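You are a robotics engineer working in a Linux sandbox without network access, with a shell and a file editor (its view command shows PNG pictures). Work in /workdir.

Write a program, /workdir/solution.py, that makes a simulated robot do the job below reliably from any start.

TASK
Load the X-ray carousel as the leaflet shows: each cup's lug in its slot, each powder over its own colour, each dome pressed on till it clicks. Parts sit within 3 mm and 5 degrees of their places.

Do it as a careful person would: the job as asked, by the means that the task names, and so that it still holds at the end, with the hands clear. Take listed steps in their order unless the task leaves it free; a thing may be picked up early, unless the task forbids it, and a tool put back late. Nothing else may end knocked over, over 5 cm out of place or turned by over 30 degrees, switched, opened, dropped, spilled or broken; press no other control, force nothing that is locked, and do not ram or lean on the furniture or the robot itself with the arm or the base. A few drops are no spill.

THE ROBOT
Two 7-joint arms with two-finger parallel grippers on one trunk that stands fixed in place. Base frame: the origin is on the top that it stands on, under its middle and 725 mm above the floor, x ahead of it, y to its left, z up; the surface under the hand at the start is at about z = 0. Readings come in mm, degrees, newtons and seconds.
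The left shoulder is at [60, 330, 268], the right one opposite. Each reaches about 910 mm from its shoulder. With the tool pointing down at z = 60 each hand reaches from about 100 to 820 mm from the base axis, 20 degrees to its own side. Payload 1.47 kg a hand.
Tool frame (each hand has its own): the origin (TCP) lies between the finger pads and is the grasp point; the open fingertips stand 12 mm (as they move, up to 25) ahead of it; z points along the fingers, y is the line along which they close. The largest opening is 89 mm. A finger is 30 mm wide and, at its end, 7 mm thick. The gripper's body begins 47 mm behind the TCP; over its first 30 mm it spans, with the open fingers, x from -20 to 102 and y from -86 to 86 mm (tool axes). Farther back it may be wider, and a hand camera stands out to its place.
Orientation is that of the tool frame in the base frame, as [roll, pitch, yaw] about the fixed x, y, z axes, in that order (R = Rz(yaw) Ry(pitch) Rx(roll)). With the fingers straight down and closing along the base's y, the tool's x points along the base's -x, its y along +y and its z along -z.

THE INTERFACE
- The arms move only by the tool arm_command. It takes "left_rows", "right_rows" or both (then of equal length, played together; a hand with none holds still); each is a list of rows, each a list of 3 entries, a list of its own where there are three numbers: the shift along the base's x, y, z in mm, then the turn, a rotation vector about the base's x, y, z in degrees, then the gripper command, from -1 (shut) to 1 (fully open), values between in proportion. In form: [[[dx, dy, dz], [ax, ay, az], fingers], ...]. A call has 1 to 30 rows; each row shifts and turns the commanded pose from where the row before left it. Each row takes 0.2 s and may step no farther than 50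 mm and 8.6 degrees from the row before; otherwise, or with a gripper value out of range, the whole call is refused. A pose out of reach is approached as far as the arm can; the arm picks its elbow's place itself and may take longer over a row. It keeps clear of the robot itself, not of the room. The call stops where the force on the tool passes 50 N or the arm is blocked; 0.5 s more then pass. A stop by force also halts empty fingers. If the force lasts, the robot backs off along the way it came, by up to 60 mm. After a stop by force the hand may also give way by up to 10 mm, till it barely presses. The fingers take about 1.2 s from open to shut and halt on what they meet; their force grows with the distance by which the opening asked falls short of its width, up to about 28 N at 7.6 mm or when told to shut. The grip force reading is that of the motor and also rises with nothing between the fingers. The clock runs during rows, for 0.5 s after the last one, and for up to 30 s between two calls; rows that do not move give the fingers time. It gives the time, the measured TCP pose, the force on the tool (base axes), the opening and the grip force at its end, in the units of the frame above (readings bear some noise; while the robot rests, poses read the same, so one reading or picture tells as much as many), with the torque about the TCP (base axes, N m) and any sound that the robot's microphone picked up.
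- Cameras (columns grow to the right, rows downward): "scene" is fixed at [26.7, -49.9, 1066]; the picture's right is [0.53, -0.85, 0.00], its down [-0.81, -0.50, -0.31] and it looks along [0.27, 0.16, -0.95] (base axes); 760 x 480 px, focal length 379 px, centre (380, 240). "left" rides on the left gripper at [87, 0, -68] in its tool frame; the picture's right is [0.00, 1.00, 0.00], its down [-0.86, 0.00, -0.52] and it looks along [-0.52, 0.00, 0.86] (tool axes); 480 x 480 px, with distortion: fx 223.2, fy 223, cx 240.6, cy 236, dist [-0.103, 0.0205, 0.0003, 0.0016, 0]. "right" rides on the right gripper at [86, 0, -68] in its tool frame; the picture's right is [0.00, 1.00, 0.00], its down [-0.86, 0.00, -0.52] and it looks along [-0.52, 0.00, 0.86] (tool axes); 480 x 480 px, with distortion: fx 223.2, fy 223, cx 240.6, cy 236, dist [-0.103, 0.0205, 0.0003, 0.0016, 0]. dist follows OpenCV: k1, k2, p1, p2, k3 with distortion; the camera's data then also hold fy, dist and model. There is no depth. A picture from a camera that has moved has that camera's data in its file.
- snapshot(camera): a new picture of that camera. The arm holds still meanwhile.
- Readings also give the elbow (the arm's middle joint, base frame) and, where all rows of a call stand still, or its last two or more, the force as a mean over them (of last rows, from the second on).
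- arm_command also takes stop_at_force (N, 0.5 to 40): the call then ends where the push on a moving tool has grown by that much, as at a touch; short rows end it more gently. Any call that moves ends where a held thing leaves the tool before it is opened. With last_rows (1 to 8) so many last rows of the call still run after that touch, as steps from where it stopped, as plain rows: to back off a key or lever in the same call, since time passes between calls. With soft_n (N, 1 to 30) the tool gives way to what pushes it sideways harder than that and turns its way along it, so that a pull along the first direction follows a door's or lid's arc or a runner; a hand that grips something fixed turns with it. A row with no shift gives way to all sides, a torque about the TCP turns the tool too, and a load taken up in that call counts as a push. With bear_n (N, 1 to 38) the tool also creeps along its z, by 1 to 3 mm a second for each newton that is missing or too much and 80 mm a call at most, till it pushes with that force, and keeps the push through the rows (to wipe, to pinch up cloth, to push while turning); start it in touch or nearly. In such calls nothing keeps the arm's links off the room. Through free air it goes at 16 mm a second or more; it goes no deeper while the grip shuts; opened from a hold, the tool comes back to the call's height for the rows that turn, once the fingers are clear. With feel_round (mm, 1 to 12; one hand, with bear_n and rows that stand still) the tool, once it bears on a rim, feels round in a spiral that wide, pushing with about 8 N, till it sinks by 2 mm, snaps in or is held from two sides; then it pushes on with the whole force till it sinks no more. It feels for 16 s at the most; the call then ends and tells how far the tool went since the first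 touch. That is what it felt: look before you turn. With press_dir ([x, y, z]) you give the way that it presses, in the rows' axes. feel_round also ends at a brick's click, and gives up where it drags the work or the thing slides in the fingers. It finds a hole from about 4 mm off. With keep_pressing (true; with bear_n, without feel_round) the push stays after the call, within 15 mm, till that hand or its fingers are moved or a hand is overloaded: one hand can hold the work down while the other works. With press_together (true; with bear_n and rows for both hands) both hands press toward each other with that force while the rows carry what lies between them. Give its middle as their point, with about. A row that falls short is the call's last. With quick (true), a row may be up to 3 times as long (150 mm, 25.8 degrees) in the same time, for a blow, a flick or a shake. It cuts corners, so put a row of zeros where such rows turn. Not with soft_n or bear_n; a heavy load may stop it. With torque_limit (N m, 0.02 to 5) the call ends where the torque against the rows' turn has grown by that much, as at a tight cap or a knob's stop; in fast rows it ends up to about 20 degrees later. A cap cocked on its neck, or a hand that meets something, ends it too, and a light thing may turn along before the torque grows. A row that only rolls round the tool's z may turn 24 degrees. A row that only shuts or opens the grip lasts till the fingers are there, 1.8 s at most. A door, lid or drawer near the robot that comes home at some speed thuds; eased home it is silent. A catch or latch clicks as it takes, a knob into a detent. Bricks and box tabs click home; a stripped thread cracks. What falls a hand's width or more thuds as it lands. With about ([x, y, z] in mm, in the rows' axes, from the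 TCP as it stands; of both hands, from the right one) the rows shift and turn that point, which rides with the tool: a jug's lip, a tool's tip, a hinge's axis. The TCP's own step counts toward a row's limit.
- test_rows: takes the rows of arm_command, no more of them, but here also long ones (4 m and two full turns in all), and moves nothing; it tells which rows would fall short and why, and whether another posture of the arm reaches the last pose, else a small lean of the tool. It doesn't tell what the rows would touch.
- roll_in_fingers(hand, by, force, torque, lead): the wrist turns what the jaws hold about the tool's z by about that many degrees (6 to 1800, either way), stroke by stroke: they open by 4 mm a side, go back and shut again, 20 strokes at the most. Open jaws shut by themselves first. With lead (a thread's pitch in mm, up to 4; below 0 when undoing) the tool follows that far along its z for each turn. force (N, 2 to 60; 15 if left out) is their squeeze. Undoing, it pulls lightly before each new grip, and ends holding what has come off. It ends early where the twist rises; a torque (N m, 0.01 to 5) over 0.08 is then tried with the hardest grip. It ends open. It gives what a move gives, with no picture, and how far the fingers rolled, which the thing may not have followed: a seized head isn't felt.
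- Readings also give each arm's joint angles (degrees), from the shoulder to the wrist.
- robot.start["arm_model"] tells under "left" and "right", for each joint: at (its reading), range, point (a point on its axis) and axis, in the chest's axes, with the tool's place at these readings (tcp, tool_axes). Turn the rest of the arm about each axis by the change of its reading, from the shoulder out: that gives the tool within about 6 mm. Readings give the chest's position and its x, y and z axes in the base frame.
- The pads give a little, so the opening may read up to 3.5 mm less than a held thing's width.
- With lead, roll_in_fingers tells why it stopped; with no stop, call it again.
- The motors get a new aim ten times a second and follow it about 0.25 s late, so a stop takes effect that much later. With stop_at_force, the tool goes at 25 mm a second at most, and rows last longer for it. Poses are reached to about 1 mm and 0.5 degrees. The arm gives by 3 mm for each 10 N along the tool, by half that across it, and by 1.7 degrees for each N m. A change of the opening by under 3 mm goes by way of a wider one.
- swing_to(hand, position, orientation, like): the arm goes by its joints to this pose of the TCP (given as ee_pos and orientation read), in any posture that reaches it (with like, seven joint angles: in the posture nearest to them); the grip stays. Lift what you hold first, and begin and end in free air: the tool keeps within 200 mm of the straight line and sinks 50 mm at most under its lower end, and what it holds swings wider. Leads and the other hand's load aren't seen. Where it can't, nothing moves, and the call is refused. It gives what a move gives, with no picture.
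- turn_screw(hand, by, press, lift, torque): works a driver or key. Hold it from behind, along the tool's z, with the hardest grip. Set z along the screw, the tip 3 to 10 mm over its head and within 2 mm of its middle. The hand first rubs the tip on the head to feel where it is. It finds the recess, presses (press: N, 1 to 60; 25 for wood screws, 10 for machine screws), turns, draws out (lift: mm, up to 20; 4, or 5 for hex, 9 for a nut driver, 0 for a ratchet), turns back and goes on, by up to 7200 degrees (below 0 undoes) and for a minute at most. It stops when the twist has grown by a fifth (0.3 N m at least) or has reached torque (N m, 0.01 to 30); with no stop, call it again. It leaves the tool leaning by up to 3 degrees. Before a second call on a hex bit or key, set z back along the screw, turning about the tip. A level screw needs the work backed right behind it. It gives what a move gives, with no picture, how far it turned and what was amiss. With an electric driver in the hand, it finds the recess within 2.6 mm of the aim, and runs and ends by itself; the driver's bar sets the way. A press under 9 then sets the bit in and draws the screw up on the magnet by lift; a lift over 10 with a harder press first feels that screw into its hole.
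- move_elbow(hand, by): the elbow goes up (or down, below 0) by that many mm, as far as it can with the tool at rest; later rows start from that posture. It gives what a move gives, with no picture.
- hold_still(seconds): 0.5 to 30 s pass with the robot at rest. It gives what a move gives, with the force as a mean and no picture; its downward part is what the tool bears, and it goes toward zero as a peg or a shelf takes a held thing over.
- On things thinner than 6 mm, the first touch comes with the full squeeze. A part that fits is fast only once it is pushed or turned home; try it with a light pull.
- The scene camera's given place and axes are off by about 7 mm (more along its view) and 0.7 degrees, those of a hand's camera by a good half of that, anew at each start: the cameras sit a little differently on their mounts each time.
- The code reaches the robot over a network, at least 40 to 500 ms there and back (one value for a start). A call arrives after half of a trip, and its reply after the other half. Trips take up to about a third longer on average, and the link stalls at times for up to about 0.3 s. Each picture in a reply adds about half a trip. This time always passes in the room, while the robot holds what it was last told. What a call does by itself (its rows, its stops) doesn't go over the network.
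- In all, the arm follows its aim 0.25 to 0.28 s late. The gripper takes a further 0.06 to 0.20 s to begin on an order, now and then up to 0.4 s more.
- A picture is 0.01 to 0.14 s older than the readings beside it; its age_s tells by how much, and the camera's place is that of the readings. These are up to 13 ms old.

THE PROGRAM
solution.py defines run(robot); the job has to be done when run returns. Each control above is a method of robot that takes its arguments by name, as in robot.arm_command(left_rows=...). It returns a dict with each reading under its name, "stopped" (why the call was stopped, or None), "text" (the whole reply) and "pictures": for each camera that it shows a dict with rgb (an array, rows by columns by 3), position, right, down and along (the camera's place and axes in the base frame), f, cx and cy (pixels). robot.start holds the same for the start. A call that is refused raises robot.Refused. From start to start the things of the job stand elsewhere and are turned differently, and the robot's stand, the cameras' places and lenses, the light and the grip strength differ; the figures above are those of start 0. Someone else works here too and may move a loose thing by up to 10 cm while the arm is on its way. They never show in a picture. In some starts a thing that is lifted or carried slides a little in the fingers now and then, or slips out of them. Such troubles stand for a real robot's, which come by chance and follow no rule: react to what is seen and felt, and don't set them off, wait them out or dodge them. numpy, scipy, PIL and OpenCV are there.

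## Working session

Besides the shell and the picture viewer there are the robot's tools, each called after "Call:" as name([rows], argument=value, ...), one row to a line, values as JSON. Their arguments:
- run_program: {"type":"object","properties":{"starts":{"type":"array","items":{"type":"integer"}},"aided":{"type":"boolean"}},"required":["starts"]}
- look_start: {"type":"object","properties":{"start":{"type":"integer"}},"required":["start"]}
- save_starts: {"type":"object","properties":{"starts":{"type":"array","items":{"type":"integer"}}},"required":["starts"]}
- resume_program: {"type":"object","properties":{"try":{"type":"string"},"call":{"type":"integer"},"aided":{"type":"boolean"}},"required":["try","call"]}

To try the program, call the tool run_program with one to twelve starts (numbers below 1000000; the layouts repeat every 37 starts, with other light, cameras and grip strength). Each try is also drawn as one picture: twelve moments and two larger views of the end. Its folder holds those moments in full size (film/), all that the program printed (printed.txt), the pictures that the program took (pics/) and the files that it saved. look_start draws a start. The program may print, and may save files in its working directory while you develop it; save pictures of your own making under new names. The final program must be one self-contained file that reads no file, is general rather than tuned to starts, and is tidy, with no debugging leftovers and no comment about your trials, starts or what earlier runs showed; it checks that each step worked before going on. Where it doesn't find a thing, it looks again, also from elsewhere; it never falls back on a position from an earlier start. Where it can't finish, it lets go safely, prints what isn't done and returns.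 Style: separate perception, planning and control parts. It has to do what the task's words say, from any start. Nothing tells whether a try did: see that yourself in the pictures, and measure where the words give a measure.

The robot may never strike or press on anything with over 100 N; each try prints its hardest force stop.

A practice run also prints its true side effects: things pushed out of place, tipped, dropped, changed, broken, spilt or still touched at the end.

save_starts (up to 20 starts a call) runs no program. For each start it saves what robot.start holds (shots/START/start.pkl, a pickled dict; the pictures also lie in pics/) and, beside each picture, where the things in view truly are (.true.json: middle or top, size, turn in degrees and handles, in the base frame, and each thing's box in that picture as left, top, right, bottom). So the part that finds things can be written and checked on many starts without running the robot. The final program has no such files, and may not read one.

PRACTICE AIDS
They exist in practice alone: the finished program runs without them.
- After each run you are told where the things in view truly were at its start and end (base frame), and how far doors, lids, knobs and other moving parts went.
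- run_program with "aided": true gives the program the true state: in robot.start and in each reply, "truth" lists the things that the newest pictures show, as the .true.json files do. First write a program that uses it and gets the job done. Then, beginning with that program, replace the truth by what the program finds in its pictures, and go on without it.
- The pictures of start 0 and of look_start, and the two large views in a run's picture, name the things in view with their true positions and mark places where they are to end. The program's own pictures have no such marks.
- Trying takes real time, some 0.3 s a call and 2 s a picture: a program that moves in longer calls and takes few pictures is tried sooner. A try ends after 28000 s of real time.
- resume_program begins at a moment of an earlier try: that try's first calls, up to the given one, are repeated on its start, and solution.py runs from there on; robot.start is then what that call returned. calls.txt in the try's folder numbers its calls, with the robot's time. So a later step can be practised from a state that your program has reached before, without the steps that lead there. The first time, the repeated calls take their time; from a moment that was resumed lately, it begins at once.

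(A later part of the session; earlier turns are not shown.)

```bash
cd /workdir && cat src/1_geometry.py src/2_view.py
```

```text
"""Load the X-ray carousel in the leaflet's order: four cups, four powders, four domes.

The file has five parts: geometry (sizes and frames), perception (pictures to poses),
planning (poses to grasps and paths), control (paths to robot calls) and the job.
Lengths are in mm, angles in degrees and forces in newtons.
"""
from collections import Counter
from contextlib import suppress
from copy import copy
from dataclasses import dataclass, field
from functools import partial
from typing import NamedTuple

import cv2
import numpy as np
from scipy.ndimage import gaussian_filter1d, maximum_filter
from scipy.sparse.csgraph import dijkstra
from scipy.spatial.transform import Rotation

# ======================================================================================
# Geometry
# ======================================================================================


class Shape(NamedTuple):
    """One kind of part. Its frame lies in the middle of its foot; a cup's lug is on +x."""
    name: str
    radius: float
    height: float
    wall: float     # height of the straight wall by which it is gripped
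    seat: float     # height of its foot over the bench when it is in place
    depth: float    # how far it slides into or over its mate
    free: float     # height over its foot that the fingertips must leave free


CUP = Shape("cup", radius=22, height=22, wall=16, seat=12, depth=6, free=7.8)
POWDER = Shape("powder", radius=15, height=14, wall=13, seat=29, depth=5, free=6.6)
DOME = Shape("dome", radius=22, height=25, wall=10, seat=28, depth=6, free=2.2)
STACK = (CUP, POWDER, DOME)
CLUTTER_TOP = 26.0      # no part on the bench stands higher

LUG_END, LUG_HALF_WIDTH, LUG_TOP = 30.0, 3.0, 6.0
PLATE_RADIUS, PLATE_TOP, KNOB_RADIUS, KNOB_TOP = 88.0, 12.0, 11.0, 38.0
RING_CIRCLE, RING_INNER, RING_OUTER, RING_TOP = 53.0, 23.0, 29.0, 18.0
STATIONS = {"red": 0.0, "blue": 90.0, "yellow": 180.0, "green": 270.0}
LEAFLET_HALF_WIDTH, LEAFLET_LENGTH, LEAFLET_SLOPE = 210.0, 298.0, 62.0

HANDS = ("left", "right")
OTHER = {"left": "right", "right": "left"}
SHOULDER = {"left": np.array([60.0, 330.0, 268.0]), "right": np.array([60.0, -330.0, 268.0])}
ARM_LENGTH, WRIST_OFFSET, WRIST_BACK = 649.0, 76.0, 247.0
MAST = np.array([[0.0, 0.0, 115.0], [-200.0, 0.0, 850.0]])
MAST_PLATE = np.array([[-108.0, -30.0, 95.0], [82.0, 30.0, 120.0]])
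MAST_FOOT_RADIUS, MAST_FOOT_TOP, FLANGE_RADIUS, FLANGE_TOP = 47.0, 95.0, 64.0, 12.0
FULL_GAP, FINGER_HALF_WIDTH = 89.0, 15.0
UP = np.array([0.0, 0.0, 1.0])
BENCH_CELLS = np.array([[x, y, 0.0] for x in range(-100, 901, 25) for y in range(-900, 901, 25)])


class Setback(Exception):
    """A step did not work; the job takes stock and tries again."""


def wrap(angle):
    return (angle + 180.0) % 360.0 - 180.0


def length(vectors):
    return np.linalg.norm(vectors, axis=-1)


def unit(vectors):
    return vectors / np.maximum(length(vectors), 1e-9)[..., None]


def heading(vectors):
    return np.degrees(np.arctan2(vectors[..., 1], vectors[..., 0]))


def direction(angles):
    radians = np.radians(angles)
    return np.stack([np.cos(radians), np.sin(radians), np.zeros_like(radians)], -1)


def frame(position=(0, 0, 0), turn=(0, 0, 0)):
    """Poses (4 x 4) from positions and rotation vectors; both may be arrays."""
    position, turn = np.broadcast_arrays(np.asarray(position, float), np.asarray(turn, float))
    pose = np.tile(np.eye(4), position.shape[:-1] + (1, 1))
    matrices = Rotation.from_rotvec(np.radians(turn.reshape(-1, 3))).as_matrix()
    pose[..., :3, :3] = matrices.reshape(turn.shape[:-1] + (3, 3))
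    pose[..., :3, 3] = position
    return pose


def upright(position=(0, 0, 0), yaw=0.0):
    return frame(position, np.multiply.outer(yaw, UP))


def origin(pose):
    return pose[..., :3, 3]


def yaw_of(pose):
    return heading(pose[..., :3, 0])


def tilt_of(pose):
    return np.degrees(np.arccos(np.clip(pose[..., 2, 2], -1, 1)))


def turn_between(start, end):
    return Rotation.from_matrix(end[:3, :3] @ start[:3, :3].T).as_rotvec(degrees=True)


def between(start, end, shares):
    """Poses at these shares of the straight way from one pose to another."""
    shift, turn = origin(end) - origin(start), turn_between(start, end)
    shares = np.asarray(shares)[..., None]
    return frame(origin(start) + shares * shift, shares * turn) @ frame(-origin(start)) @ start


def raised(pose, height):
    return frame(height * UP) @ pose


def apply(pose, points):
    """Points (n x 3) carried by one pose or by an array of poses."""
    return points @ np.swapaxes(pose[..., :3, :3], -1, -2) + pose[..., None, :3, 3]


def circle(radius, z, step=15.0):
    return radius * direction(np.arange(0.0, 360.0, step)) + z * UP


def cylinder(radius, foot, top):
    return np.vstack([circle(radius, foot), circle(radius, top)])


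def lattice(*axes):
    return np.stack(np.meshgrid(*axes, indexing="ij"), -1).reshape(-1, len(axes)).astype(float)


def leaflet_point(across, up):
    """Points of the printed sheet. The leaflet's frame is mid foot edge, with y to the back."""
    slope = np.radians(LEAFLET_SLOPE)
    return np.stack(np.broadcast_arrays(across, up * np.cos(slope), up * np.sin(slope)), -1)


def station_frame(colour, z=0.0):
    """A station in the carousel's frame; its x runs out through the slot."""
    return upright(yaw=STATIONS[colour]) @ frame([RING_CIRCLE, 0, z])


def fingertip(gap):
    """How far the fingertips stand ahead of the TCP at this opening."""
    return np.interp(gap, [0, 30, 44, 60, 75, FULL_GAP], [24.8, 24.7, 23.5, 21.1, 17.3, 12.3])


class Posture(NamedTuple):
    """One arm as it was last read."""
    tool: np.ndarray
    elbow: np.ndarray
    joints: np.ndarray
    gap: float


@dataclass(eq=False)
class Part:
    """A loose part as it was last seen."""
    shape: Shape
    pose: np.ndarray
    colour: str = ""
    lug_seen: bool = False
    score: float = 0.0
    error: float = 0.0      # how far off its place may be
    examined: bool = False
    relays: int = 0         # how often it has been set down on the way
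    failures: Counter = field(default_factory=Counter)      # of each hand to pick it up

    def __str__(self):
        return f"{self.colour} {self.shape.name}".strip()

    @property
    def standing(self):
        """Whether it stands on the bench, rather than lies on something."""
        return origin(self.pose)[2] < 0.5


@dataclass
class World:
    """All that is known about the bench."""
    leaflet: np.ndarray = None
    leaflet_error: float = 14.0
    carousel: np.ndarray = None
    parts: list = field(default_factory=list)
    places: list = field(default_factory=list)      # where parts have stood: open bench for certain
    loaded: dict = field(default_factory=lambda: dict.fromkeys(STATIONS, 0))
    doubt: np.ndarray = field(default_factory=lambda: np.ones(len(BENCH_CELLS)))    # may a part hide here

    def seat(self, colour, shape):
        return self.carousel @ station_frame(colour, shape.seat)

    def stack_top(self, colour):
        return max([RING_TOP] + [shape.seat + shape.height for shape in STACK[:self.loaded[colour]]])

    def stations_for(self, shape, colour=""):
        """The stations that take such a part next."""
        return [station for station, count in self.loaded.items()
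                if count == STACK.index(shape) and colour in ("", station)]

    def station_capped_by(self, part):
        """The station, if any, on whose cup a loose dome sits squarely."""
        return next((station for station in self.stations_for(DOME) if part.shape is DOME and tilt_of(part.pose) < 7
                     and length(origin(part.pose) - origin(self.seat(station, DOME))) < 3), None)

    def suspect(self, point):
        """Note that a part probably lies near this point."""
        self.doubt += 20 * np.exp(-(length((BENCH_CELLS - point)[:, :2]) / 90) ** 2)


# ======================================================================================
# Perception
# ======================================================================================

GREY = np.array([0.3, 0.45, 0.25])
HUES = {"red": 3.0, "yellow": 46.0, "green": 135.0, "blue": 217.0}
CHROMA = {"red": np.array([1.0, -0.5, -0.5]), "yellow": np.array([0.5, 0.5, -1.0]),
          "green": np.array([-0.7, 1.0, -0.3]), "blue": np.array([-1.0, 0.0, 1.0])}


def read(image, pixels):
    """Interpolated values of an image at pixel places; zero outside it."""
    flat = np.clip(pixels, -9, 9999).astype(np.float32).reshape(-1, pixels.shape[-2], 2)
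    return cv2.remap(image, flat, None, cv2.INTER_LINEAR).reshape(pixels.shape[:-1] + image.shape[2:])


class View:
    """A white-balanced picture with its camera's pose and the error that this pose may cause.

    Masks tell which pixels may show a loose part (clear), its foot (bench) or the leaflet (backdrop).
    """

    def __init__(self, picture, pose, error=0.0):
        self.pose, self.error = pose, error
        self.focal = np.array([picture["f"], picture.get("fy", picture["f"])])
        self.centre = np.array([picture["cx"], picture["cy"]])
        self.distortion = np.asarray(picture.get("dist", np.zeros(5)), float)
        rgb = picture["rgb"].astype(np.float32)
        some = rgb[::4, ::4].reshape(-1, 3) + 1
        some = some[some.sum(1) >= np.median(some.sum(1))]
        cast = np.median(some / some.mean(1, keepdims=True), 0)
        self.rgb = rgb / np.clip(cast, 0.75, 1.3)
        self.grey = (self.rgb @ GREY).astype(np.float32)
        self.clear, self.bench, self.backdrop = np.ones((3, *self.grey.shape), np.float32)

    def __copy__(self):
        twin = object.__new__(View)
        vars(twin).update(vars(self), clear=self.clear.copy(), bench=self.bench.copy())
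        return twin

    def pixels(self, points):
        """Pixel places of points that are given in the camera's frame."""
        k1, k2, p1, p2, k3 = self.distortion
        depth = np.maximum(points[..., 2], 0.15 * length(points))
        x, y = points[..., 0] / depth, points[..., 1] / depth
        r2 = x * x + y * y
        gain = 1 + r2 * (k1 + r2 * (k2 + r2 * k3)) + 99 * (points[..., 2] <= 0)
        return self.centre + self.focal * np.stack(
            [x * gain + 2 * p1 * x * y + p2 * (r2 + 2 * x * x),
             y * gain + 2 * p2 * x * y + p1 * (r2 + 2 * y * y)], -1)

    def project(self, points):
        return self.pixels((points - origin(self.pose)) @ self.pose[:3, :3])

    def on_plane(self, pixels, z):
        """Where the rays of these pixels meet the level plane at height z."""
        flat = ((np.reshape(pixels, (-1, 1, 2)) - self.centre) / self.focal).astype(float)
        flat = cv2.undistortPoints(flat, np.eye(3), self.distortion)[:, 0]
        rays = np.c_[flat, np.ones(len(flat))] @ self.pose[:3, :3].T
        eye = origin(self.pose)
        return eye + rays * ((z - eye[2]) / np.minimum(rays[:, 2:], -0.01))

    def scale(self, points):
        """Pixels to the mm at these points."""
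        return self.focal[0] / length(points - origin(self.pose))

    def error_at(self, point):
        """How far off a place measured in this view may be."""
        return self.error + 1.25 / self.scale(point) ** 2 / unit(origin(self.pose) - point)[2]

    def shows(self, points):
        return read(self.clear, self.project(points)) > 0.99

    def shows_bench(self, points):
        return read(self.bench, self.project(points)) > 0.99

    def blot(self, points, *masks):
        ahead = points[(points - origin(self.pose)) @ self.pose[:3, 2] > 1]
        for mask in masks * (len(ahead) > 2):
            corners = np.clip(self.project(ahead), -9999, 9999).round().astype(np.int32)
            cv2.fillConvexPoly(mask, cv2.convexHull(corners), 0)

    def hide(self, points):
        """Mask a convex body."""
        self.blot(points, self.clear, self.bench)

    def hide_standing(self, points):
        """Mask a convex body before whose foot a part may stand."""
        self.blot(points, self.bench)
        if points[:, 2].max() > CLUTTER_TOP:
            self.hide(np.maximum(points, [-np.inf, -np.inf, CLUTTER_TOP]))

    def hide_rod(self, start, end, radius):
        ball = radius * unit(lattice(*[[-1, -0.4, 0.4, 1]] * 3))
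        knots = np.linspace(start, end, 5)
        for one, other in zip(knots, knots[1:]):
            self.hide(np.vstack([one + ball, other + ball]))

    def colour_map(self, colour):
        """How surely (0 to 1) each pixel has this colour."""
        hue, saturation, value = cv2.split(cv2.cvtColor(self.rgb, cv2.COLOR_RGB2HSV))
        vivid = np.clip((saturation * value / (value + 15) - 0.15) / 0.12, 0, 1)
        return (vivid * np.clip((26 - np.abs(wrap(hue - HUES[colour]))) / 8, 0, 1)).astype(np.float32)

    def edge_field(self, faint, unshade=0.0):
        """The slope of lightness, less a share of soft shading, scaled to length 1 where it is well over faint."""
        sharp, soft = (cv2.GaussianBlur(np.log(self.grey + 25), (0, 0), blur) for blur in (0.7, 3))
        smooth = sharp - unshade * soft
        slope = np.dstack([cv2.Sobel(smooth, cv2.CV_32F, dx, 1 - dx) / 8 for dx in (1, 0)])
        power = (slope * slope).sum(2)
        return slope * (self.clear / np.sqrt(power + 6 * float(np.median(power)) + faint ** 2))[..., None]


def camera_pose(picture):
    pose = frame(picture["position"])
    axes = np.array([picture["right"], picture["down"], picture["along"]]).T
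    pose[:3, :3] = Rotation.from_matrix(axes).as_matrix()
    return pose


def hide_gripper(view, tool, gap, margin):
    """Mask the hand that carries the camera."""
    tip, half = fingertip(gap), FINGER_HALF_WIDTH + margin
    for side in (-1, 1):
        inner = gap / 2 - margin / 2
        view.hide(apply(tool, np.vstack([
            lattice([-half, half], [side * inner, side * (gap / 2 + 7 + margin)], [tip + margin]),
            lattice([-half, half], [side * inner, side * (gap / 2 + 16 + margin)], [tip - 44])])))
        view.hide(apply(tool, np.vstack([
            lattice([-half, half], [side * inner, side * (gap / 2 + 26 + margin)], [tip - 42 + margin]),
            lattice([-half, half], [side * (gap / 2 + 4), side * (gap / 2 + 50)], [-66])])))
    view.hide(apply(tool, lattice([10, 35 + margin], np.linspace(-90, 90, 13), [-53 + margin, -80])))


def hide_stand(view):
    """Mask the mast and the arms' columns."""
    view.hide_standing(cylinder(MAST_FOOT_RADIUS + 4, 0, MAST_FOOT_TOP))
    view.hide(lattice(*(MAST_PLATE + [[-4], [4]]).T))
    view.hide_rod(*MAST, 22)
    for shoulder in SHOULDER.values():
        foot = shoulder * [1, 1, 0]
        view.hide_standing(foot + cylinder(FLANGE_RADIUS + 3, 0, FLANGE_TOP))
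        view.hide_standing(foot + cylinder(50, 0, 80))
        view.hide(foot + lattice([-105, 0], [-30, 30], [0, 60]))
        view.hide_rod(foot + 80 * UP, shoulder, 52)


def hide_arm(view, hand, elbow, tool):
    wrist, palm, camera = apply(tool, np.array([[0, 0, -WRIST_BACK], [0, 0, -45], [92, 0, -78]]))
    view.hide_rod(SHOULDER[hand], elbow, 85)
    view.hide_rod(elbow, wrist, 80)
    view.hide_rod(wrist, palm, 68)
    view.hide_rod(palm, camera, 26)


def hide_leaflet(view, leaflet):
    across, up = lattice(np.linspace(-1, 1, 9) * (LEAFLET_HALF_WIDTH + 10),
                         np.linspace(-8, LEAFLET_LENGTH + 10, 7)).T
    view.hide_standing(apply(leaflet, leaflet_point(across, up) - [0, 6, 0]))


def hide_part(view, shape, pose, margin):
    view.hide(apply(pose, cylinder(shape.radius + margin, -margin, shape.height)))
    if shape is CUP:
        half = LUG_HALF_WIDTH + margin
        view.hide(apply(pose, lattice([0, LUG_END + margin], [-half, half], [-margin, LUG_TOP])))


# ---- Outlines of the things, and fitting them to the edges in a picture -----------------

class Edges(NamedTuple):
    """Points on edges. Across a signed edge, rgb @ channel grows in the direction outward."""
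    points: np.ndarray
    tangents: np.ndarray
    outward: np.ndarray
    channel: np.ndarray
    signed: np.ndarray


def edge(points, tangents, outward, channel=None):
    """An edge from its points; without a channel it may be light to dark or dark to light."""
    columns = np.broadcast_arrays(points, tangents, outward, GREY if channel is None else channel)
    return Edges(*columns, np.full(len(points), channel is not None))


def join(edges):
    return Edges(*map(np.concatenate, zip(*edges)))


def rim(eye, radius, z, facing=(-1, 1), channel=None, angles=None, centre=np.zeros(3)):
    """The stretch of a level circle whose outer side faces the eye, in plan, by a cosine in this range."""
    outward = direction(np.arange(0, 360, 10.0) if angles is None else angles)
    points = centre + radius * outward + z * UP
    cosine = (unit((eye - points) * [1, 1, 0]) * outward).sum(1)
    keep = (cosine.clip(-1, 1) >= facing[0]) & (cosine.clip(-1, 1) <= facing[1])
    return edge(points[keep], np.cross(UP, outward[keep]), outward[keep], channel)


def lug_outline(eye, lifted=False):
    """The lug's skyline; aloft, where the ground may be as black, only so much as has the cup behind it."""
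    low, high = np.array([[CUP.radius, -LUG_HALF_WIDTH, 0], [LUG_END, LUG_HALF_WIDTH, LUG_TOP]])
    middle, half, axes = (low + high) / 2, (high - low) / 2, np.eye(3)
    edges = []
    for along in range(3):
        for first, second in lattice([-1, 1], [-1, 1]):
            faces = first * axes[along - 1], second * axes[along - 2]
            centre = middle + half * sum(faces)
            if (faces[0] @ (eye - centre) > 0) != (faces[1] @ (eye - centre) > 0):
                points = centre + np.outer(np.linspace(-0.6, 0.6, 6), half * axes[along])
                backed = length((points + (points - eye) * points[:, 2:] / eye[2])[:, :2]) < CUP.radius
                keep = ~behind_cup(points, eye) & (backed | (not lifted))
                edges.append(edge(points[keep], axes[along], sum(faces), GREY))
    return join(edges)


def behind_cup(points, eye):
    """Whether the cup's body hides these points of its own frame from the eye."""
    rays = eye - points
    reach = (CUP.wall - points[..., 2]) / np.maximum(rays[..., 2], 1)
    nearest = -(points * rays)[..., :2].sum(-1) / np.maximum(length(rays[..., :2]) ** 2, 1)
    passing = points + rays * np.clip(nearest, 0, reach)[..., None]
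    return length(passing[..., :2]) < CUP.radius - 0.3


def glass_outline(eye):
    """The skyline of a dome's glass, which is half an ellipsoid."""
    centre, size = 10.0 * UP, np.array([20.0, 20.0, 14.6])
    sight = (eye - centre) / size
    distance, sight = length(sight), unit(sight)
    side = unit(np.cross(UP, sight + [1e-6, 0, 0]))
    around = circle(1, 0, 10.0)[:, :2] @ [side, np.cross(sight, side)]
    points = sight / distance + np.sqrt(1 - distance ** -2) * around
    keep = points[:, 2] > 0.15
    return edge(centre + size * points[keep], size * np.cross(sight, around[keep]), around[keep])


def cup_outline(eye, lifted=False):
    """The edges of a cup that do not move with the light: its lug, its flanks and, aloft, its skyline."""
    edges = [lug_outline(eye, lifted), rim(eye, 22.0, 16.0, (-0.35, 0.35)), rim(eye, 16.0, 21.6, (-0.35, 0.35), GREY)]
    return join(edges + lifted * [rim(eye, 22.0, 0.3, (0.15, 1)), rim(eye, 17.5, 20.8, (-1, -0.35))])


def part_outline(shape, eye, colour=""):
    """The round edges of a part that show from the eye, all in the part's frame."""
    if shape is CUP:
        edges = [rim(eye, 22.0, 0.3, (0.15, 1)), rim(eye, 22.0, 16.0, (-0.35, 1)),
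                 rim(eye, 17.8, 20.5, (0.35, 1), -GREY), rim(eye, 16.0, 21.0, (-1, 0.35), GREY),
                 rim(eye, 14.6, 17.0, (-1, 0), -GREY)]
    elif shape is POWDER:
        gain, loss = (CHROMA[colour], -CHROMA[colour]) if colour else (None, None)
        edges = [rim(eye, 12.85, 13.4, channel=loss), rim(eye, 15.0, 11.4, (0.2, 1), gain),
                 rim(eye, 15.0, 5.4, (0.2, 1), loss), rim(eye, 14.6, 12.2, (-1, 0))]
    else:
        edges = [rim(eye, 21.8, 0.2, (0.05, 1), GREY), rim(eye, 21.6, 9.4, (-1, 0), GREY),
                 rim(eye, 20.0, 10.0, (0.1, 1), -GREY), glass_outline(eye)]
    return join(edges)


def held_outline(part, eye):
    """The edges of a part in the fingers that show against any ground."""
    if part.shape is DOME:
        return join([rim(eye, 21.8, 0.4, (0.3, 1), GREY, np.arange(0, 360, 3.0)), rim(eye, 21.6, 9.4, (-1, 0), GREY),
                     rim(eye, 21.75, 10.0, (0.3, 1), -GREY), rim(eye, 19.75, 10.0, (0.1, 1), -GREY)])
    return cup_outline(eye, lifted=True) if part.shape is CUP else part_outline(POWDER, eye, part.colour)


def carousel_outline(eye):
    edges = [rim(eye, PLATE_RADIUS, 10.3, (-1, 0), GREY, np.arange(0, 360, 5.0))]
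    for colour, angle in STATIONS.items():
        ring = {"angles": angle + np.arange(20, 341, 8.0), "centre": RING_CIRCLE * direction(angle)}
        edges += [rim(eye, RING_OUTER, RING_TOP, (-1, 1), -CHROMA[colour], **ring),
                  rim(eye, RING_OUTER, PLATE_TOP, (0.3, 1), -CHROMA[colour], **ring),
                  rim(eye, RING_INNER, RING_TOP, (0, 1), CHROMA[colour], **ring)]
    return join(edges)


def eye_in(pose, view):
    return origin(np.linalg.inv(pose) @ view.pose)


def trace(view, edges, seen_as):
    """Pixel places and outward normals of edges whose frame has the pose seen_as in the camera."""
    pixels, along, out = (view.pixels(apply(seen_as, edges.points + 0.05 * step))
                          for step in (0, edges.tangents, edges.outward))
    normals = unit((along - pixels)[..., ::-1] * [1, -1])
    return pixels, normals * np.where(((out - pixels) * normals).sum(-1) < 0, -1, 1)[..., None]


def doubled(vectors):
    """Plane vectors with their angles doubled, so that opposite ones become the same."""
    x, y = vectors[..., 0], vectors[..., 1]
    return np.stack([x * x - y * y, 2 * x * y], -1)


def pose_scores(view, edges, poses):
    """How well (up to 1) the picture's edges follow a colourless outline at each of these poses."""
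    def scores(some):
        pixels, normals = trace(view, edges, np.linalg.inv(view.pose) @ some)
        slope = read(edge_field, pixels)
        across = (slope * normals).sum(-1) * edges.channel.sum(1)
        astray = length(slope) ** 2 - across ** 2
        return (across * np.where(edges.signed, np.abs(across), across) - astray).mean(-1)

    edge_field = view.edge_field(faint=0.04, unshade=0.7)
    return np.concatenate([scores(poses[first:first + 2000]) for first in range(0, len(poses), 2000)])


def best_pose(view, edges, poses):
    return poses[pose_scores(view, edges, poses).argmax()]


def match_edges(view, edges, seen_as, reach):
    """Search across each edge point for the picture's edge; gives points, pixels and normals."""
    pixels, normals = trace(view, edges, seen_as)
    steps = np.arange(-reach - 2, reach + 2.01, 0.25)
    lines = pixels[:, None] + normals[:, None] * steps[:, None]
    signal = (read(view.rgb, lines) * edges.channel[:, None]).sum(-1)
    slope = 4 * gaussian_filter1d(signal, 2.5, axis=1, order=1)[:, 7:-7]
    slope, steps = np.where(edges.signed[:, None], slope, np.abs(slope)), steps[8:-8]
    before, here, after = slope[:, :-2], slope[:, 1:-1], slope[:, 2:]
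    peaks = here * ((here >= before) & (here > after) & (here > 1.0))
    best = np.arange(len(pixels)), (peaks * np.exp(-(steps / reach) ** 2)).argmax(1)
    bend = np.minimum((before - 2 * here + after)[best], -1e-6)
    shift = steps[best[1]] + 0.125 * (before - after)[best] / bend
    shown = read(view.clear, lines[:, 8:-8]).min(1) > 0.99
    found = shown & (peaks[best] > 0)
    return edges.points[found], (pixels + normals * shift[:, None])[found], normals[found], shown.sum()


class Fit(NamedTuple):
    values: np.ndarray
    share: float    # of the outline in sight that lies on an edge, in the worst view
    count: int      # outline points that lie on an edge, in the worst view


def fit_outline(views, outline, seen_as, spread, reaches=(4, 3, 2, 2)):
    """Fit the values for which the poses seen_as(values), one a view, put an outline on its edges.

    The values start at zero, and spread tells how far from zero each may well be.
    """
    def errors(values):
        return [((view.pixels(apply(pose, points)) - pixels) * normals).sum(1)
                for view, pose, (points, pixels, normals, _) in zip(views, seen_as(values), matches)]

    values, prior = np.zeros(len(spread)), np.diag(np.asarray(spread, float) ** -2)
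    for reach in reaches:
        matches = [match_edges(view, outline(origin(np.linalg.inv(pose))), pose, reach)
                   for view, pose in zip(views, seen_as(values))]
        error = np.concatenate(errors(values))
        slopes = np.array([np.concatenate(errors(values + 0.01 * axis)) - error
                           for axis in np.eye(len(values))]) / 0.01
        step = np.zeros(len(values))
        for width in reach * np.array([1, 0.5, 0.25, 0.25]):
            weighted = slopes / (1 + ((error + step @ slopes) / width) ** 2)
            step = -np.linalg.solve(weighted @ slopes.T + prior, weighted @ error + prior @ values)
        values = values + step
    counts = np.array([(np.abs(error) < 0.9).sum() for error in errors(values)])
    return Fit(values, (counts / np.maximum([match[3] for match in matches], 1)).min(), counts.min())


def fit_pose(view, outline, pose, spread, reaches=(4, 3, 2, 2)):
    """Refine a pose; spread is given for shifts along and turns about its own axes, 0 for none."""
    free = np.flatnonzero(spread)

    def moved(values):
        return pose @ frame(*(values @ np.eye(6)[free]).reshape(2, 3))

    to_camera = np.linalg.inv(view.pose)
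    fit = fit_outline([view], outline, lambda values: [to_camera @ moved(values)],
                      np.take(spread, free), reaches)
    return moved(fit.values), fit
```

```bash
cd /workdir && cat src/3_find.py src/4_watch.py
```

```text
# ---- The leaflet ------------------------------------------------------------------------

# The leaflet's drawings as ellipses: across, up, half width, half height, darkness.
LEAFLET_DRAWINGS = ((-135, 192, 61, 41, 1.0), (-1, 185, 54, 40, 0.45), (133, 184, 53, 38, 0.45),
                    (-135, 52, 51, 37, 0.4), (0, 68, 61, 41, 0.8), (133, 67, 52, 52, 0.8))


def leaflet_darkness(across, up):
    darkness = 0.35 * ((up > 270) & (across < 40))
    for centre, level, half_width, half_height, dark in LEAFLET_DRAWINGS:
        radius = np.hypot((across - centre) / half_width, (up - level) / half_height)
        darkness = darkness + dark * np.clip((1 - radius) / 0.2 + 0.5, 0, 1)
    return darkness


def leaflet_match(view, yaw, feet, step):
    """Correlation of the leaflet's print with a view, for a grid of foot points with rows across it."""
    dark = cv2.GaussianBlur(-np.log(view.grey + 15), (0, 0), 0.2 * step)
    layers = view.backdrop[..., None] * np.dstack([np.ones_like(dark), dark, dark * dark])
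    across = np.arange(-(204 // step), 204 // step + 1) * step
    rows = np.arange(10, 295, max(step, 15))
    plain, printed, squared = 0, 0, 0
    for up in rows:
        seen = read(layers, view.project(feet + apply(upright(yaw=yaw), leaflet_point([0], up))))
        darkness = leaflet_darkness(across, up)[None]
        plain, printed, squared = (
            total + cv2.filter2D(seen.astype(float), -1, darkness ** power, borderType=cv2.BORDER_CONSTANT)
            for power, total in enumerate((plain, printed, squared)))
    count = plain[..., 0] + 1e-3
    covariance = printed[..., 1] - printed[..., 0] * plain[..., 1] / count
    print_spread = squared[..., 0] - printed[..., 0] ** 2 / count + 1
    view_spread = plain[..., 2] - plain[..., 1] ** 2 / count + 0.02 * count
    return covariance / np.sqrt(print_spread * np.abs(view_spread)), count / (len(rows) * len(across))


def best_leaflet(views, guess, turns, half_width, half_depth, step):
    """How well the views show the leaflet at the best pose around a guess, and that pose."""
    best = (-1, None)
    across = np.arange(-half_width - 205, half_width + 205, step)
    grid = lattice(np.arange(-half_depth, half_depth, step), across, [0])[:, [1, 0, 2]]
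    for yaw in yaw_of(guess) + turns:
        feet = apply(upright(origin(guess), yaw), grid).reshape(-1, len(across), 3)
        matches = (leaflet_match(view, yaw, feet, step) for view in views)
        score = sum(correlation ** 3 * shown for correlation, shown in matches) * (np.abs(across) <= half_width)
        if score.max() > best[0]:
            best = score.max(), upright(feet.reshape(-1, 3)[score.argmax()], yaw)
    return best


def find_leaflet(views):
    """The pose of the leaflet, which faces the robot, or None."""
    _, pose = best_leaflet(views, upright([480, 0, 0], -90), np.arange(-66, 67, 6), 520, 260, 13)
    score, pose = best_leaflet(views, pose, np.arange(-5, 5.1, 1.25), 24, 24, 4)
    return pose if score > 0.15 else None


# ---- The carousel -----------------------------------------------------------------------

def spot_carousel(view):
    """A rough pose of the carousel from its four coloured rings, or None."""
    step = 2.5
    xs, ys = np.arange(-150, 850, step), np.arange(-800, 800, step)
    ground = lattice(xs, ys, [RING_TOP]).reshape(len(xs), len(ys), 3)
    pixels = view.project(ground)
    clear = read(view.bench, pixels)
    radius = length(lattice(*[np.arange(-17, 18) * step] * 2)).reshape(35, 35)
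    band = (np.abs(radius - (RING_INNER + RING_OUTER) / 2) < 3).astype(np.float32)
    beside = (np.abs(radius - 39) < 3).astype(np.float32)
    kernel = band / band.sum() - beside / beside.sum()
    pad = int(RING_CIRCLE / step) + 2
    rings = {colour: np.pad(np.sqrt(np.clip(cv2.filter2D(
        read(view.colour_map(colour), pixels) * clear, -1, kernel), 0, 1)), pad) for colour in STATIONS}
    best = (1.5, None)
    for yaw in np.arange(0, 360, 3.0):
        score = 0
        for colour, angle in STATIONS.items():
            i, j, _ = pad + np.round(RING_CIRCLE * direction(yaw + angle) / step).astype(int)
            score = score + rings[colour][i:i + len(xs), j:j + len(ys)]
        if score.max() > best[0]:
            best = score.max(), upright(ground.reshape(-1, 3)[score.argmax()] * [1, 1, 0], yaw)
    return best[1]


def hide_load(view, carousel, world):
    """Mask what stands over the carousel's rings."""
    view.hide(apply(carousel, cylinder(KNOB_RADIUS + 1, RING_TOP, KNOB_TOP)))
    for colour, count in world.loaded.items():
        for shape in STACK[:count]:
            body = cylinder(shape.radius, max(shape.seat, RING_TOP), shape.seat + shape.wall)
            crown = circle(0.8 * shape.radius, shape.seat + shape.height)
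            view.hide(apply(carousel @ station_frame(colour), np.vstack([body, crown])))


def find_carousel(view, world):
    """The carousel's pose in a view, or None. It is sought first where it was last seen."""
    def refine(guess):
        masked = copy(view)
        hide_load(masked, guess, world)
        pose, fit = fit_pose(masked, carousel_outline, guess, (5, 5, 5 if view.error else 0, 0, 0, 5),
                             (6, 4, 3, 2, 2))
        return upright(origin(pose) * [1, 1, 0], yaw_of(pose)) if fit.share > 0.5 and fit.count > 35 else None

    pose = None if world.carousel is None else refine(world.carousel)
    if pose is None and (guess := spot_carousel(view)) is not None:
        pose = refine(guess)
    return pose


def calibrate_camera(views, carousel, world):
    """The correction of a hand camera's mount under which all its views show one carousel.

    Gives that correction and the carousel's pose, or None where the views do not agree.
    """
    def unpack(values):
        return frame(values[:3], values[3:6]), carousel @ upright([*values[6:8], 0], values[8])

    def seen_as(values):
        correction, pose = unpack(values)
        return [np.linalg.inv(view.pose @ correction) @ pose for view in views]

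    for view in views:
        hide_load(view, carousel, world)
    fit = fit_outline(views, carousel_outline, seen_as, (4, 4, 4, 0.5, 0.5, 0.5, 8, 8, 4),
                      (9, 7, 5, 4, 3, 2, 2))
    return unpack(fit.values) if fit.share > 0.55 and fit.count > 40 else None


# ---- The parts --------------------------------------------------------------------------

LUG_SCORE = 0.36


def lug_turns(view, pose):
    """The turns of a cup about its own axis that put its x on something dark and narrow, the likeliest first."""
    angles = np.arange(0, 360, 2.0)
    spots = apply(upright(yaw=angles), lattice(np.arange(22, 34, 1.0), [0], [LUG_TOP - 2]))
    pixels = view.project(apply(pose, spots))
    shown = (read(view.clear, pixels) > 0.99).all(1)
    light = gaussian_filter1d(gaussian_filter1d(read(view.grey, pixels), 1.2, axis=1).min(1), 2, mode="wrap")
    beside = np.minimum(np.roll(light, 10), np.roll(light, -10))
    contrast = (1 - light / (beside + 1)) * shown
    peaks = np.flatnonzero((contrast > 0.15) & (contrast == maximum_filter(contrast, 11, mode="wrap")))
    return angles[peaks[np.argsort(-contrast[peaks])][:3]]


def lug_score(view, pose):
    """How well (up to 1) the picture shows a lug where a cup at this pose has it."""
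    edges = lug_outline(eye_in(pose, view))
    return pose_scores(view, edges, pose[None])[0] if len(edges.points) > 13 else 0.0


def scan_outline(view, edge_field, shape):
    """Places on the bench where the outline of an upright part fits the picture."""
    tile, pad = 32, 80
    padded = cv2.copyMakeBorder(edge_field, *[pad, pad + tile] * 2, cv2.BORDER_CONSTANT)
    rows, columns = view.grey.shape
    scores = np.zeros((rows + tile, columns + tile), np.float32)
    corners = lattice(range(0, columns, tile), range(0, rows, tile)).astype(int)
    for corner, point in zip(corners, view.on_plane(corners + tile // 2, shape.wall)):
        left, top = corner
        if length(point - [350, 0, 0]) > 1000 or view.scale(point) < 0.3 \
                or not view.clear[top:top + tile, left:left + tile].any():
            continue
        pose = frame(point - shape.wall * UP)
        pixels, normals = trace(view, part_outline(shape, eye_in(pose, view)), np.linalg.inv(view.pose) @ pose)
        starts = corner + pad + np.clip(np.round(pixels - corner - tile // 2), -pad, pad).astype(int)
        total = sum(padded[v:v + tile, u:u + tile] @ weight for (u, v), weight in zip(starts, doubled(normals)))
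        scores[top:top + tile, left:left + tile] = total / len(starts)
    peaks = np.argwhere((scores > 0.25) & (scores == maximum_filter(scores, 7)))
    if not len(peaks):
        return []
    feet = view.on_plane(peaks[np.argsort(-scores[tuple(peaks.T)]), ::-1], shape.wall) - shape.wall * UP
    return feet[view.shows_bench(feet[:, None] + circle(shape.radius, 0)).mean(1) > 0.7][:40]


def tones(view, shape, pose):
    """The colour on top of a part, if any, and the log odds that it has a dome's dark rim and amber glass."""
    def rgb(*circles):
        return read(view.rgb, view.project(apply(pose, np.array([circle(*size) for size in circles])))) + 2

    top = np.median(rgb((4, 15), (9, 15)), (0, 1))
    bench = np.median(rgb((shape.radius + 14, shape.wall / 2)), (0, 1))
    hue, saturation, value = cv2.cvtColor(top[None, None], cv2.COLOR_RGB2HSV)[0, 0]
    colour = min(HUES, key=lambda name: abs(wrap(hue - HUES[name])))
    vivid = saturation * value / (value + 15) > 0.27 and abs(wrap(hue - HUES[colour])) < 25
    wall = np.median((rgb((21, 10), (21.5, 7), (21.5, 3.5)) @ GREY).min(0))
    amber = np.log(top * top / bench) @ [0.5, 0, -0.5]
    return colour if vivid else "", 13.5 + 100 * amber - 15 * (wall + top @ GREY) / (bench @ GREY)


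def roundness(view, edge_field, shape, pose):
    """How well (up to 1) the picture's edges follow the least supported third of a part's outline."""
    pixels, normals = trace(view, part_outline(shape, eye_in(pose, view)), np.linalg.inv(view.pose) @ pose)
    scores = (read(edge_field, pixels) * doubled(normals)).sum(-1)
    sectors = (heading(normals) // 60).astype(int) % 6
    return np.sort(np.bincount(sectors, scores, 6) / np.maximum(np.bincount(sectors, None, 6), 1))[:2].mean()


def measure_cup(view, pose):
    """A cup's pose, and whether its lug shows. Its rims are faint and alike, so all places near are tried."""
    shifts = frame(lattice(*[np.arange(-11, 11.1, 0.55)] * 2, [0]))
    pose = best_pose(view, part_outline(CUP, eye_in(pose, view)), pose @ shifts)
    moves = lattice(*[np.arange(-2.4, 2.5, 0.6)] * 2, [0], np.arange(-9, 9.1, 1.5))
    for turn in lug_turns(view, pose):
        turned = pose @ upright(yaw=turn)
        eye = eye_in(turned, view)
        turned = best_pose(view, join([part_outline(CUP, eye), lug_outline(eye)]),
                           turned @ upright(moves[:, :3], moves[:, 3]))
        if lug_score(view, turned) > LUG_SCORE:
            return fit_pose(view, cup_outline, turned, (1, 1, 0, 0, 0, 3), (2, 1.5))[0], True
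    return pose @ upright(yaw=heading(-eye_in(pose, view))), False


def measure_standing(view, shape, pose, colour):
    """The exact pose of a part that stands upright about at this pose, and whether a lug shows."""
    if shape is CUP:
        return measure_cup(view, pose)
    return fit_pose(view, lambda eye: part_outline(shape, eye, colour), pose, (2, 2, 0, 0, 0, 0), (3, 2, 1.5))[0], False


def identify(view, edge_field, shape, guess, known):
    """The part of this shape that stands about at the guessed pose and how sure (0 to 3) its kind is, or None.

    A cup in the shade looks much like a dome, so its lug and what was seen there before count as well.
    """
    colour, _ = tones(view, shape, guess)
    if bool(colour) != (shape is POWDER) or roundness(view, edge_field, shape, guess) < 0.05 \
            or view.shows(apply(guess, circle(shape.radius, shape.wall))).mean() < 0.85:
        return None
    pose, lug_seen = measure_standing(view, shape, guess, colour)
    score = max(roundness(view, edge_field, shape, tried) for tried in (guess, pose))
    before = [part for part in known if length(origin(part.pose) - origin(pose)) < 20]
    domed = max(tones(view, shape, tried)[1] for tried in (guess, pose)) \
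        + 2 * any(part.shape is DOME for part in before) - 4 * (lug_seen or any(part.lug_seen for part in before))
    if score < (0.12 if colour else 0.2) or (not colour and domed > 0) != (shape is DOME):
        return None
    sureness = {CUP: 2 * lug_seen, POWDER: 3, DOME: min(domed, 3)}[shape]
    return Part(shape, pose, colour, lug_seen, score, view.error_at(origin(pose))), sureness


def find_parts(view, known=()):
    """All parts that stand upright on the bench in the clear part of a view."""
    def distinct(part, other):
        middles = np.array([origin(one.pose) + one.shape.height / 2 * UP for one in (part, other)])
        room = part.shape.radius + other.shape.radius
        return length(middles[0] - middles[1]) > room - 6 \
            and length(np.diff(view.project(middles), axis=0))[0] > 0.55 * room * view.scale(middles[0])

    edge_field = doubled(view.edge_field(faint=0.008))
    found = [identify(view, edge_field, shape, frame(point), known)
             for shape in STACK for point in scan_outline(view, edge_field, shape)]
    parts = []
    for part, _ in sorted(filter(None, found), key=lambda pair: (-pair[1], -pair[0].score)):
        if all(distinct(part, other) for other in parts):
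            parts.append(part)
    return parts


def measure_held(view, part, pose, way, limits):
    """The pose of a gripped part that may have slid along this way and turned about its own axis, or None."""
    def moved(values):
        return frame(np.multiply.outer(values[..., 0], way)) @ pose @ upright(yaw=values[..., 1])

    eye, to_camera = eye_in(pose, view), np.linalg.inv(view.pose)
    lug_shows = part.shape is CUP and abs(heading(eye)) < 80
    moves = lattice(np.arange(*limits, 0.5), np.arange(-24, 25, 1.5) if lug_shows else [0])
    body = held_outline(part, eye) if part.shape is DOME else part_outline(part.shape, eye)
    edges = join([body] + 2 * lug_shows * [lug_outline(eye, lifted=True)])
    start = moves[(pose_scores(view, edges, moved(moves)) - np.abs(moves) @ [0.005, 0.002]).argmax()]
    fit = fit_outline([view], partial(held_outline, part), lambda values: [to_camera @ moved(start + values)],
                      (1.0, 3.0 if lug_shows else 0.01), (2, 2))
    return moved(start + fit.values) if fit.share > 0.3 else None


def shows_part(view, part):
    """Whether a view shows a part about at its pose."""
    if part.colour:
        top = view.project(apply(part.pose, circle(8, part.shape.height)))
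        return read(view.colour_map(part.colour), top).mean() > 0.5
    poses = part.pose @ frame(lattice(*[np.arange(-1.5, 1.6, 0.75)] * 3))
    return pose_scores(view, part_outline(part.shape, eye_in(part.pose, view)), poses).max() > 0.22


# ---- Parts that lie on other things ------------------------------------------------------

# The height of each thing's top against the distance from its axis.
PROFILES = {"cup": ([0, 15.9, 16, 18, 18.1, 22], [17, 17, 22, 22, 16, 16]),
            "powder": ([0, 15], [14, 14]),
            "dome": ([0, 8, 14, 18, 20, 22], [24.6, 23.4, 20.4, 16.4, 10, 10]),
            "ring": ([0, RING_INNER - 0.1, RING_INNER, RING_OUTER], [0, 0, RING_TOP, RING_TOP]),
            "plate": ([0, KNOB_RADIUS, KNOB_RADIUS + 0.1, PLATE_RADIUS], [KNOB_TOP, KNOB_TOP, PLATE_TOP, PLATE_TOP])}


def relief(world, points):
    """How high the known things stand at these points of the bench."""
    things = [("plate", world.carousel), *((part.shape.name, part.pose) for part in world.parts if part.standing)]
    for station, count in world.loaded.items():
        things += [("ring", world.carousel @ station_frame(station)),
                   *((shape.name, world.seat(station, shape)) for shape in STACK[:count])]
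    heights = np.zeros(len(points), np.float32)
    for name, pose in things:
        top = origin(pose)[2] + np.interp(length((points - origin(pose))[:, :2]), *PROFILES[name], right=-99)
        np.maximum(heights, top, out=heights)
    return heights


def lying_poses(world, shape, centre, reach):
    """For each mm of a square, the pose in which a part would lie on whatever is under it."""
    rim_size, size = int(shape.radius), 2 * reach + 1
    span = np.arange(-reach - rim_size, reach + rim_size + 1)
    ground = relief(world, centre + lattice(span, span, [0])).reshape(len(span), len(span))
    sole = [circle(shape.radius - 0.4, 0, 7.5)] + [circle(shape.radius * share, 0, 30.0) for share in (0.4, 0.75)]
    sole = (np.vstack(sole) if shape is not DOME else np.vstack([sole[0], circle(19, 0)])).round().astype(int)
    turns = lattice(*[np.arange(-36, 37, 3)] * 2, [0])
    turns = turns[length(turns) <= 36]
    lowest, best = np.full((size, size), np.inf), np.zeros((size, size), int)
    for index, normal in enumerate(frame(turn=turns)[:, :3, 2]):
        drops = (sole @ normal / normal[2]).astype(np.float32)
        heights = np.max([ground[i:i + size, j:j + size] + drop for (i, j, _), drop in zip(sole + rim_size, drops)], 0)
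        best[heights < lowest] = index
        lowest = np.minimum(lowest, heights)
    places = centre * [1, 1, 0] + lattice(*[span[rim_size:-rim_size]] * 2, [0]) + lowest.reshape(-1, 1) * UP
    return frame(places, turns[best.ravel()])[lowest.ravel() > 1]


def find_lying(views, world, part, centre, reach):
    """The pose near centre in which the views best show this part lying on something, and how well."""
    def scores(poses):
        total = 0
        for view in views:
            eye = origin(view.pose) - origin(poses).mean(0)
            total = total + pose_scores(view, part_outline(part.shape, eye), poses)
            if part.colour:
                tops = view.project(apply(poses, np.vstack([circle(radius, 14, 45.0) for radius in (4, 10)])))
                total = total + 0.5 * (read(view.colour_map(part.colour), tops).mean(1) - 0.6)
        return total / len(views)

    poses = lying_poses(world, part.shape, centre, reach)
    _, patches = np.unique((origin(poses) - centre + 20)[:, :2] // 40, axis=0, return_inverse=True)
    found = []
    for patch in np.unique(patches):
        some = poses[patches.ravel() == patch]
        found.append(max(zip(scores(some), some), key=lambda pair: pair[0]))
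    best = (0.0, None)
    for score, pose in sorted(found, key=lambda pair: -pair[0])[:3]:
        for step in (1.0, 1.0, 0.5):
            moves = lattice(*[[-step, 0, step]] * 5, [0])
            some = pose @ frame(moves[:, :3], 2 * moves[:, 3:])
            score, pose = max(zip(scores(some) - 0.002 * length(moves), some), key=lambda pair: pair[0])
        best = max(best, (score, pose), key=lambda pair: pair[0])
    return best[1], best[0]


# ---- Keeping the world up to date ---------------------------------------------------------

def merge_parts(world, view, found):
    """Enter the parts found in a view, and strike those that it plainly shows to be gone."""
    def apart(pair):
        return length(origin(pair[0].pose) - origin(pair[1].pose))

    unmatched, new = list(world.parts), list(found)
    for old, seen in sorted(((old, seen) for old in world.parts for seen in found if str(old) == str(seen)), key=apart):
        if old in unmatched and seen in new and apart((old, seen)) < 22 + old.error + seen.error:
            unmatched.remove(old)
            new.remove(seen)
            moved = apart((old, seen)) > 1 + old.error + seen.error
            if old.lug_seen and not seen.lug_seen and not moved:
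                seen.pose, seen.lug_seen = upright(origin(seen.pose), yaw_of(old.pose)), True
            if moved or seen.error < old.error + 1:
                old.pose, old.lug_seen, old.error = seen.pose, seen.lug_seen, seen.error
            elif seen.lug_seen and not old.lug_seen:
                old.pose, old.lug_seen = upright(origin(old.pose), yaw_of(seen.pose)), True
            old.score = max(old.score, seen.score)
    for old in unmatched:
        around = apply(old.pose, cylinder(old.shape.radius + 5, 0, old.shape.height))
        if not view.error and view.scale(origin(old.pose)) > 0.85 and view.shows_bench(around).all():
            world.parts.remove(old)
            world.suspect(origin(old.pose))
    world.parts += new
    world.places += [origin(part.pose) for part in found if (part.score > 0.42 or part.lug_seen) and part.error < 30]


class Cameras:
    """Takes pictures, masks the robot in them, and enters what they show in the world."""

    def __init__(self, robot, arms, world):
        self.robot, self.arms, self.world = robot, arms, world
        self.mounts = {hand: np.linalg.inv(arms[hand].tool) @ camera_pose(robot.start["pictures"][hand])
                       for hand in HANDS}
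        self.calibrated = set()

    def hand_view(self, hand, picture):
        """A hand camera's picture with only its own gripper masked."""
        posture, exact = self.arms[hand], hand in self.calibrated
        view = View(picture, posture.tool @ self.mounts[hand], 0 if exact else 12)
        hide_gripper(view, posture.tool, posture.gap, 2 if exact else 6)
        return view

    def blank_view(self, hand):
        """A view that only serves to tell what the hand's camera can see."""
        return self.hand_view(hand, self.robot.start["pictures"][hand])

    def view(self, camera, picture=None):
        picture = picture or self.robot.snapshot(camera=camera)["pictures"][camera]
        view = self.hand_view(camera, picture) if camera in HANDS else View(picture, camera_pose(picture), 25)
        hide_stand(view)
        for hand in HANDS:
            if hand != camera:
                hide_arm(view, hand, self.arms[hand].elbow, self.arms[hand].tool)
        view.backdrop = view.bench.copy()
        if self.world.leaflet is not None:
            hide_leaflet(view, self.world.leaflet)
        return view

    def calibrate(self, hand, views):
        """Correct a hand camera's mount by its views of the carousel; tells whether they agree."""
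        result = calibrate_camera(views, self.world.carousel, self.world)
        if result is not None:
            correction, self.world.carousel = result
            self.mounts[hand] = self.mounts[hand] @ correction
            self.calibrated.add(hand)
        return result is not None

    def note_leaflet(self, views):
        """Enter a closer measure of the leaflet's pose, if these views show enough of it."""
        score, pose = best_leaflet(views, self.world.leaflet, np.arange(-6, 6.1, 1.0), 28, 28, 4)
        if score > 0.1:
            self.world.leaflet, self.world.leaflet_error = pose, 7.0

    def note_carousel(self, view):
        """Enter the carousel's pose if the view shows it, and tell whether it does."""
        known, pose = self.world.carousel, find_carousel(view, self.world)
        if pose is not None:
            error = view.error_at(origin(pose))
            if known is None or error < 3 or length(origin(pose) - origin(known)) > error:
                self.world.carousel = pose
        return pose is not None

    def note(self, view):
        """Enter all that a view shows of the bench."""
        world, view = self.world, copy(view)
        self.note_carousel(view)
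        if world.carousel is not None:
            view.hide_standing(apply(world.carousel, cylinder(PLATE_RADIUS + 1, 0, PLATE_TOP)))
            hide_load(view, world.carousel, world)
        found = find_parts(view, world.parts)
        merge_parts(world, view, [part for part in found if bench_prior(world, origin(part.pose)) > 0.02])
        world.doubt *= 1 - cell_quality(view)


def bench_prior(world, points):
    """How likely (up to 1) parts are to stand at these points: they are set out before the leaflet."""
    across, back, _ = ((points - origin(world.leaflet)) @ world.leaflet[:3, :3]).T
    return np.exp(-(across / 580) ** 4 - ((back + 220) / 320) ** 4)


def cell_quality(view):
    """How likely a view is to reveal a part in each cell of the bench."""
    corners = BENCH_CELLS[:, None] + circle(24, 12, 90.0)
    return view.shows_bench(corners).all(1) * np.interp(view.scale(BENCH_CELLS), [0.3, 0.45, 0.7], [0, 0.7, 0.95])
```

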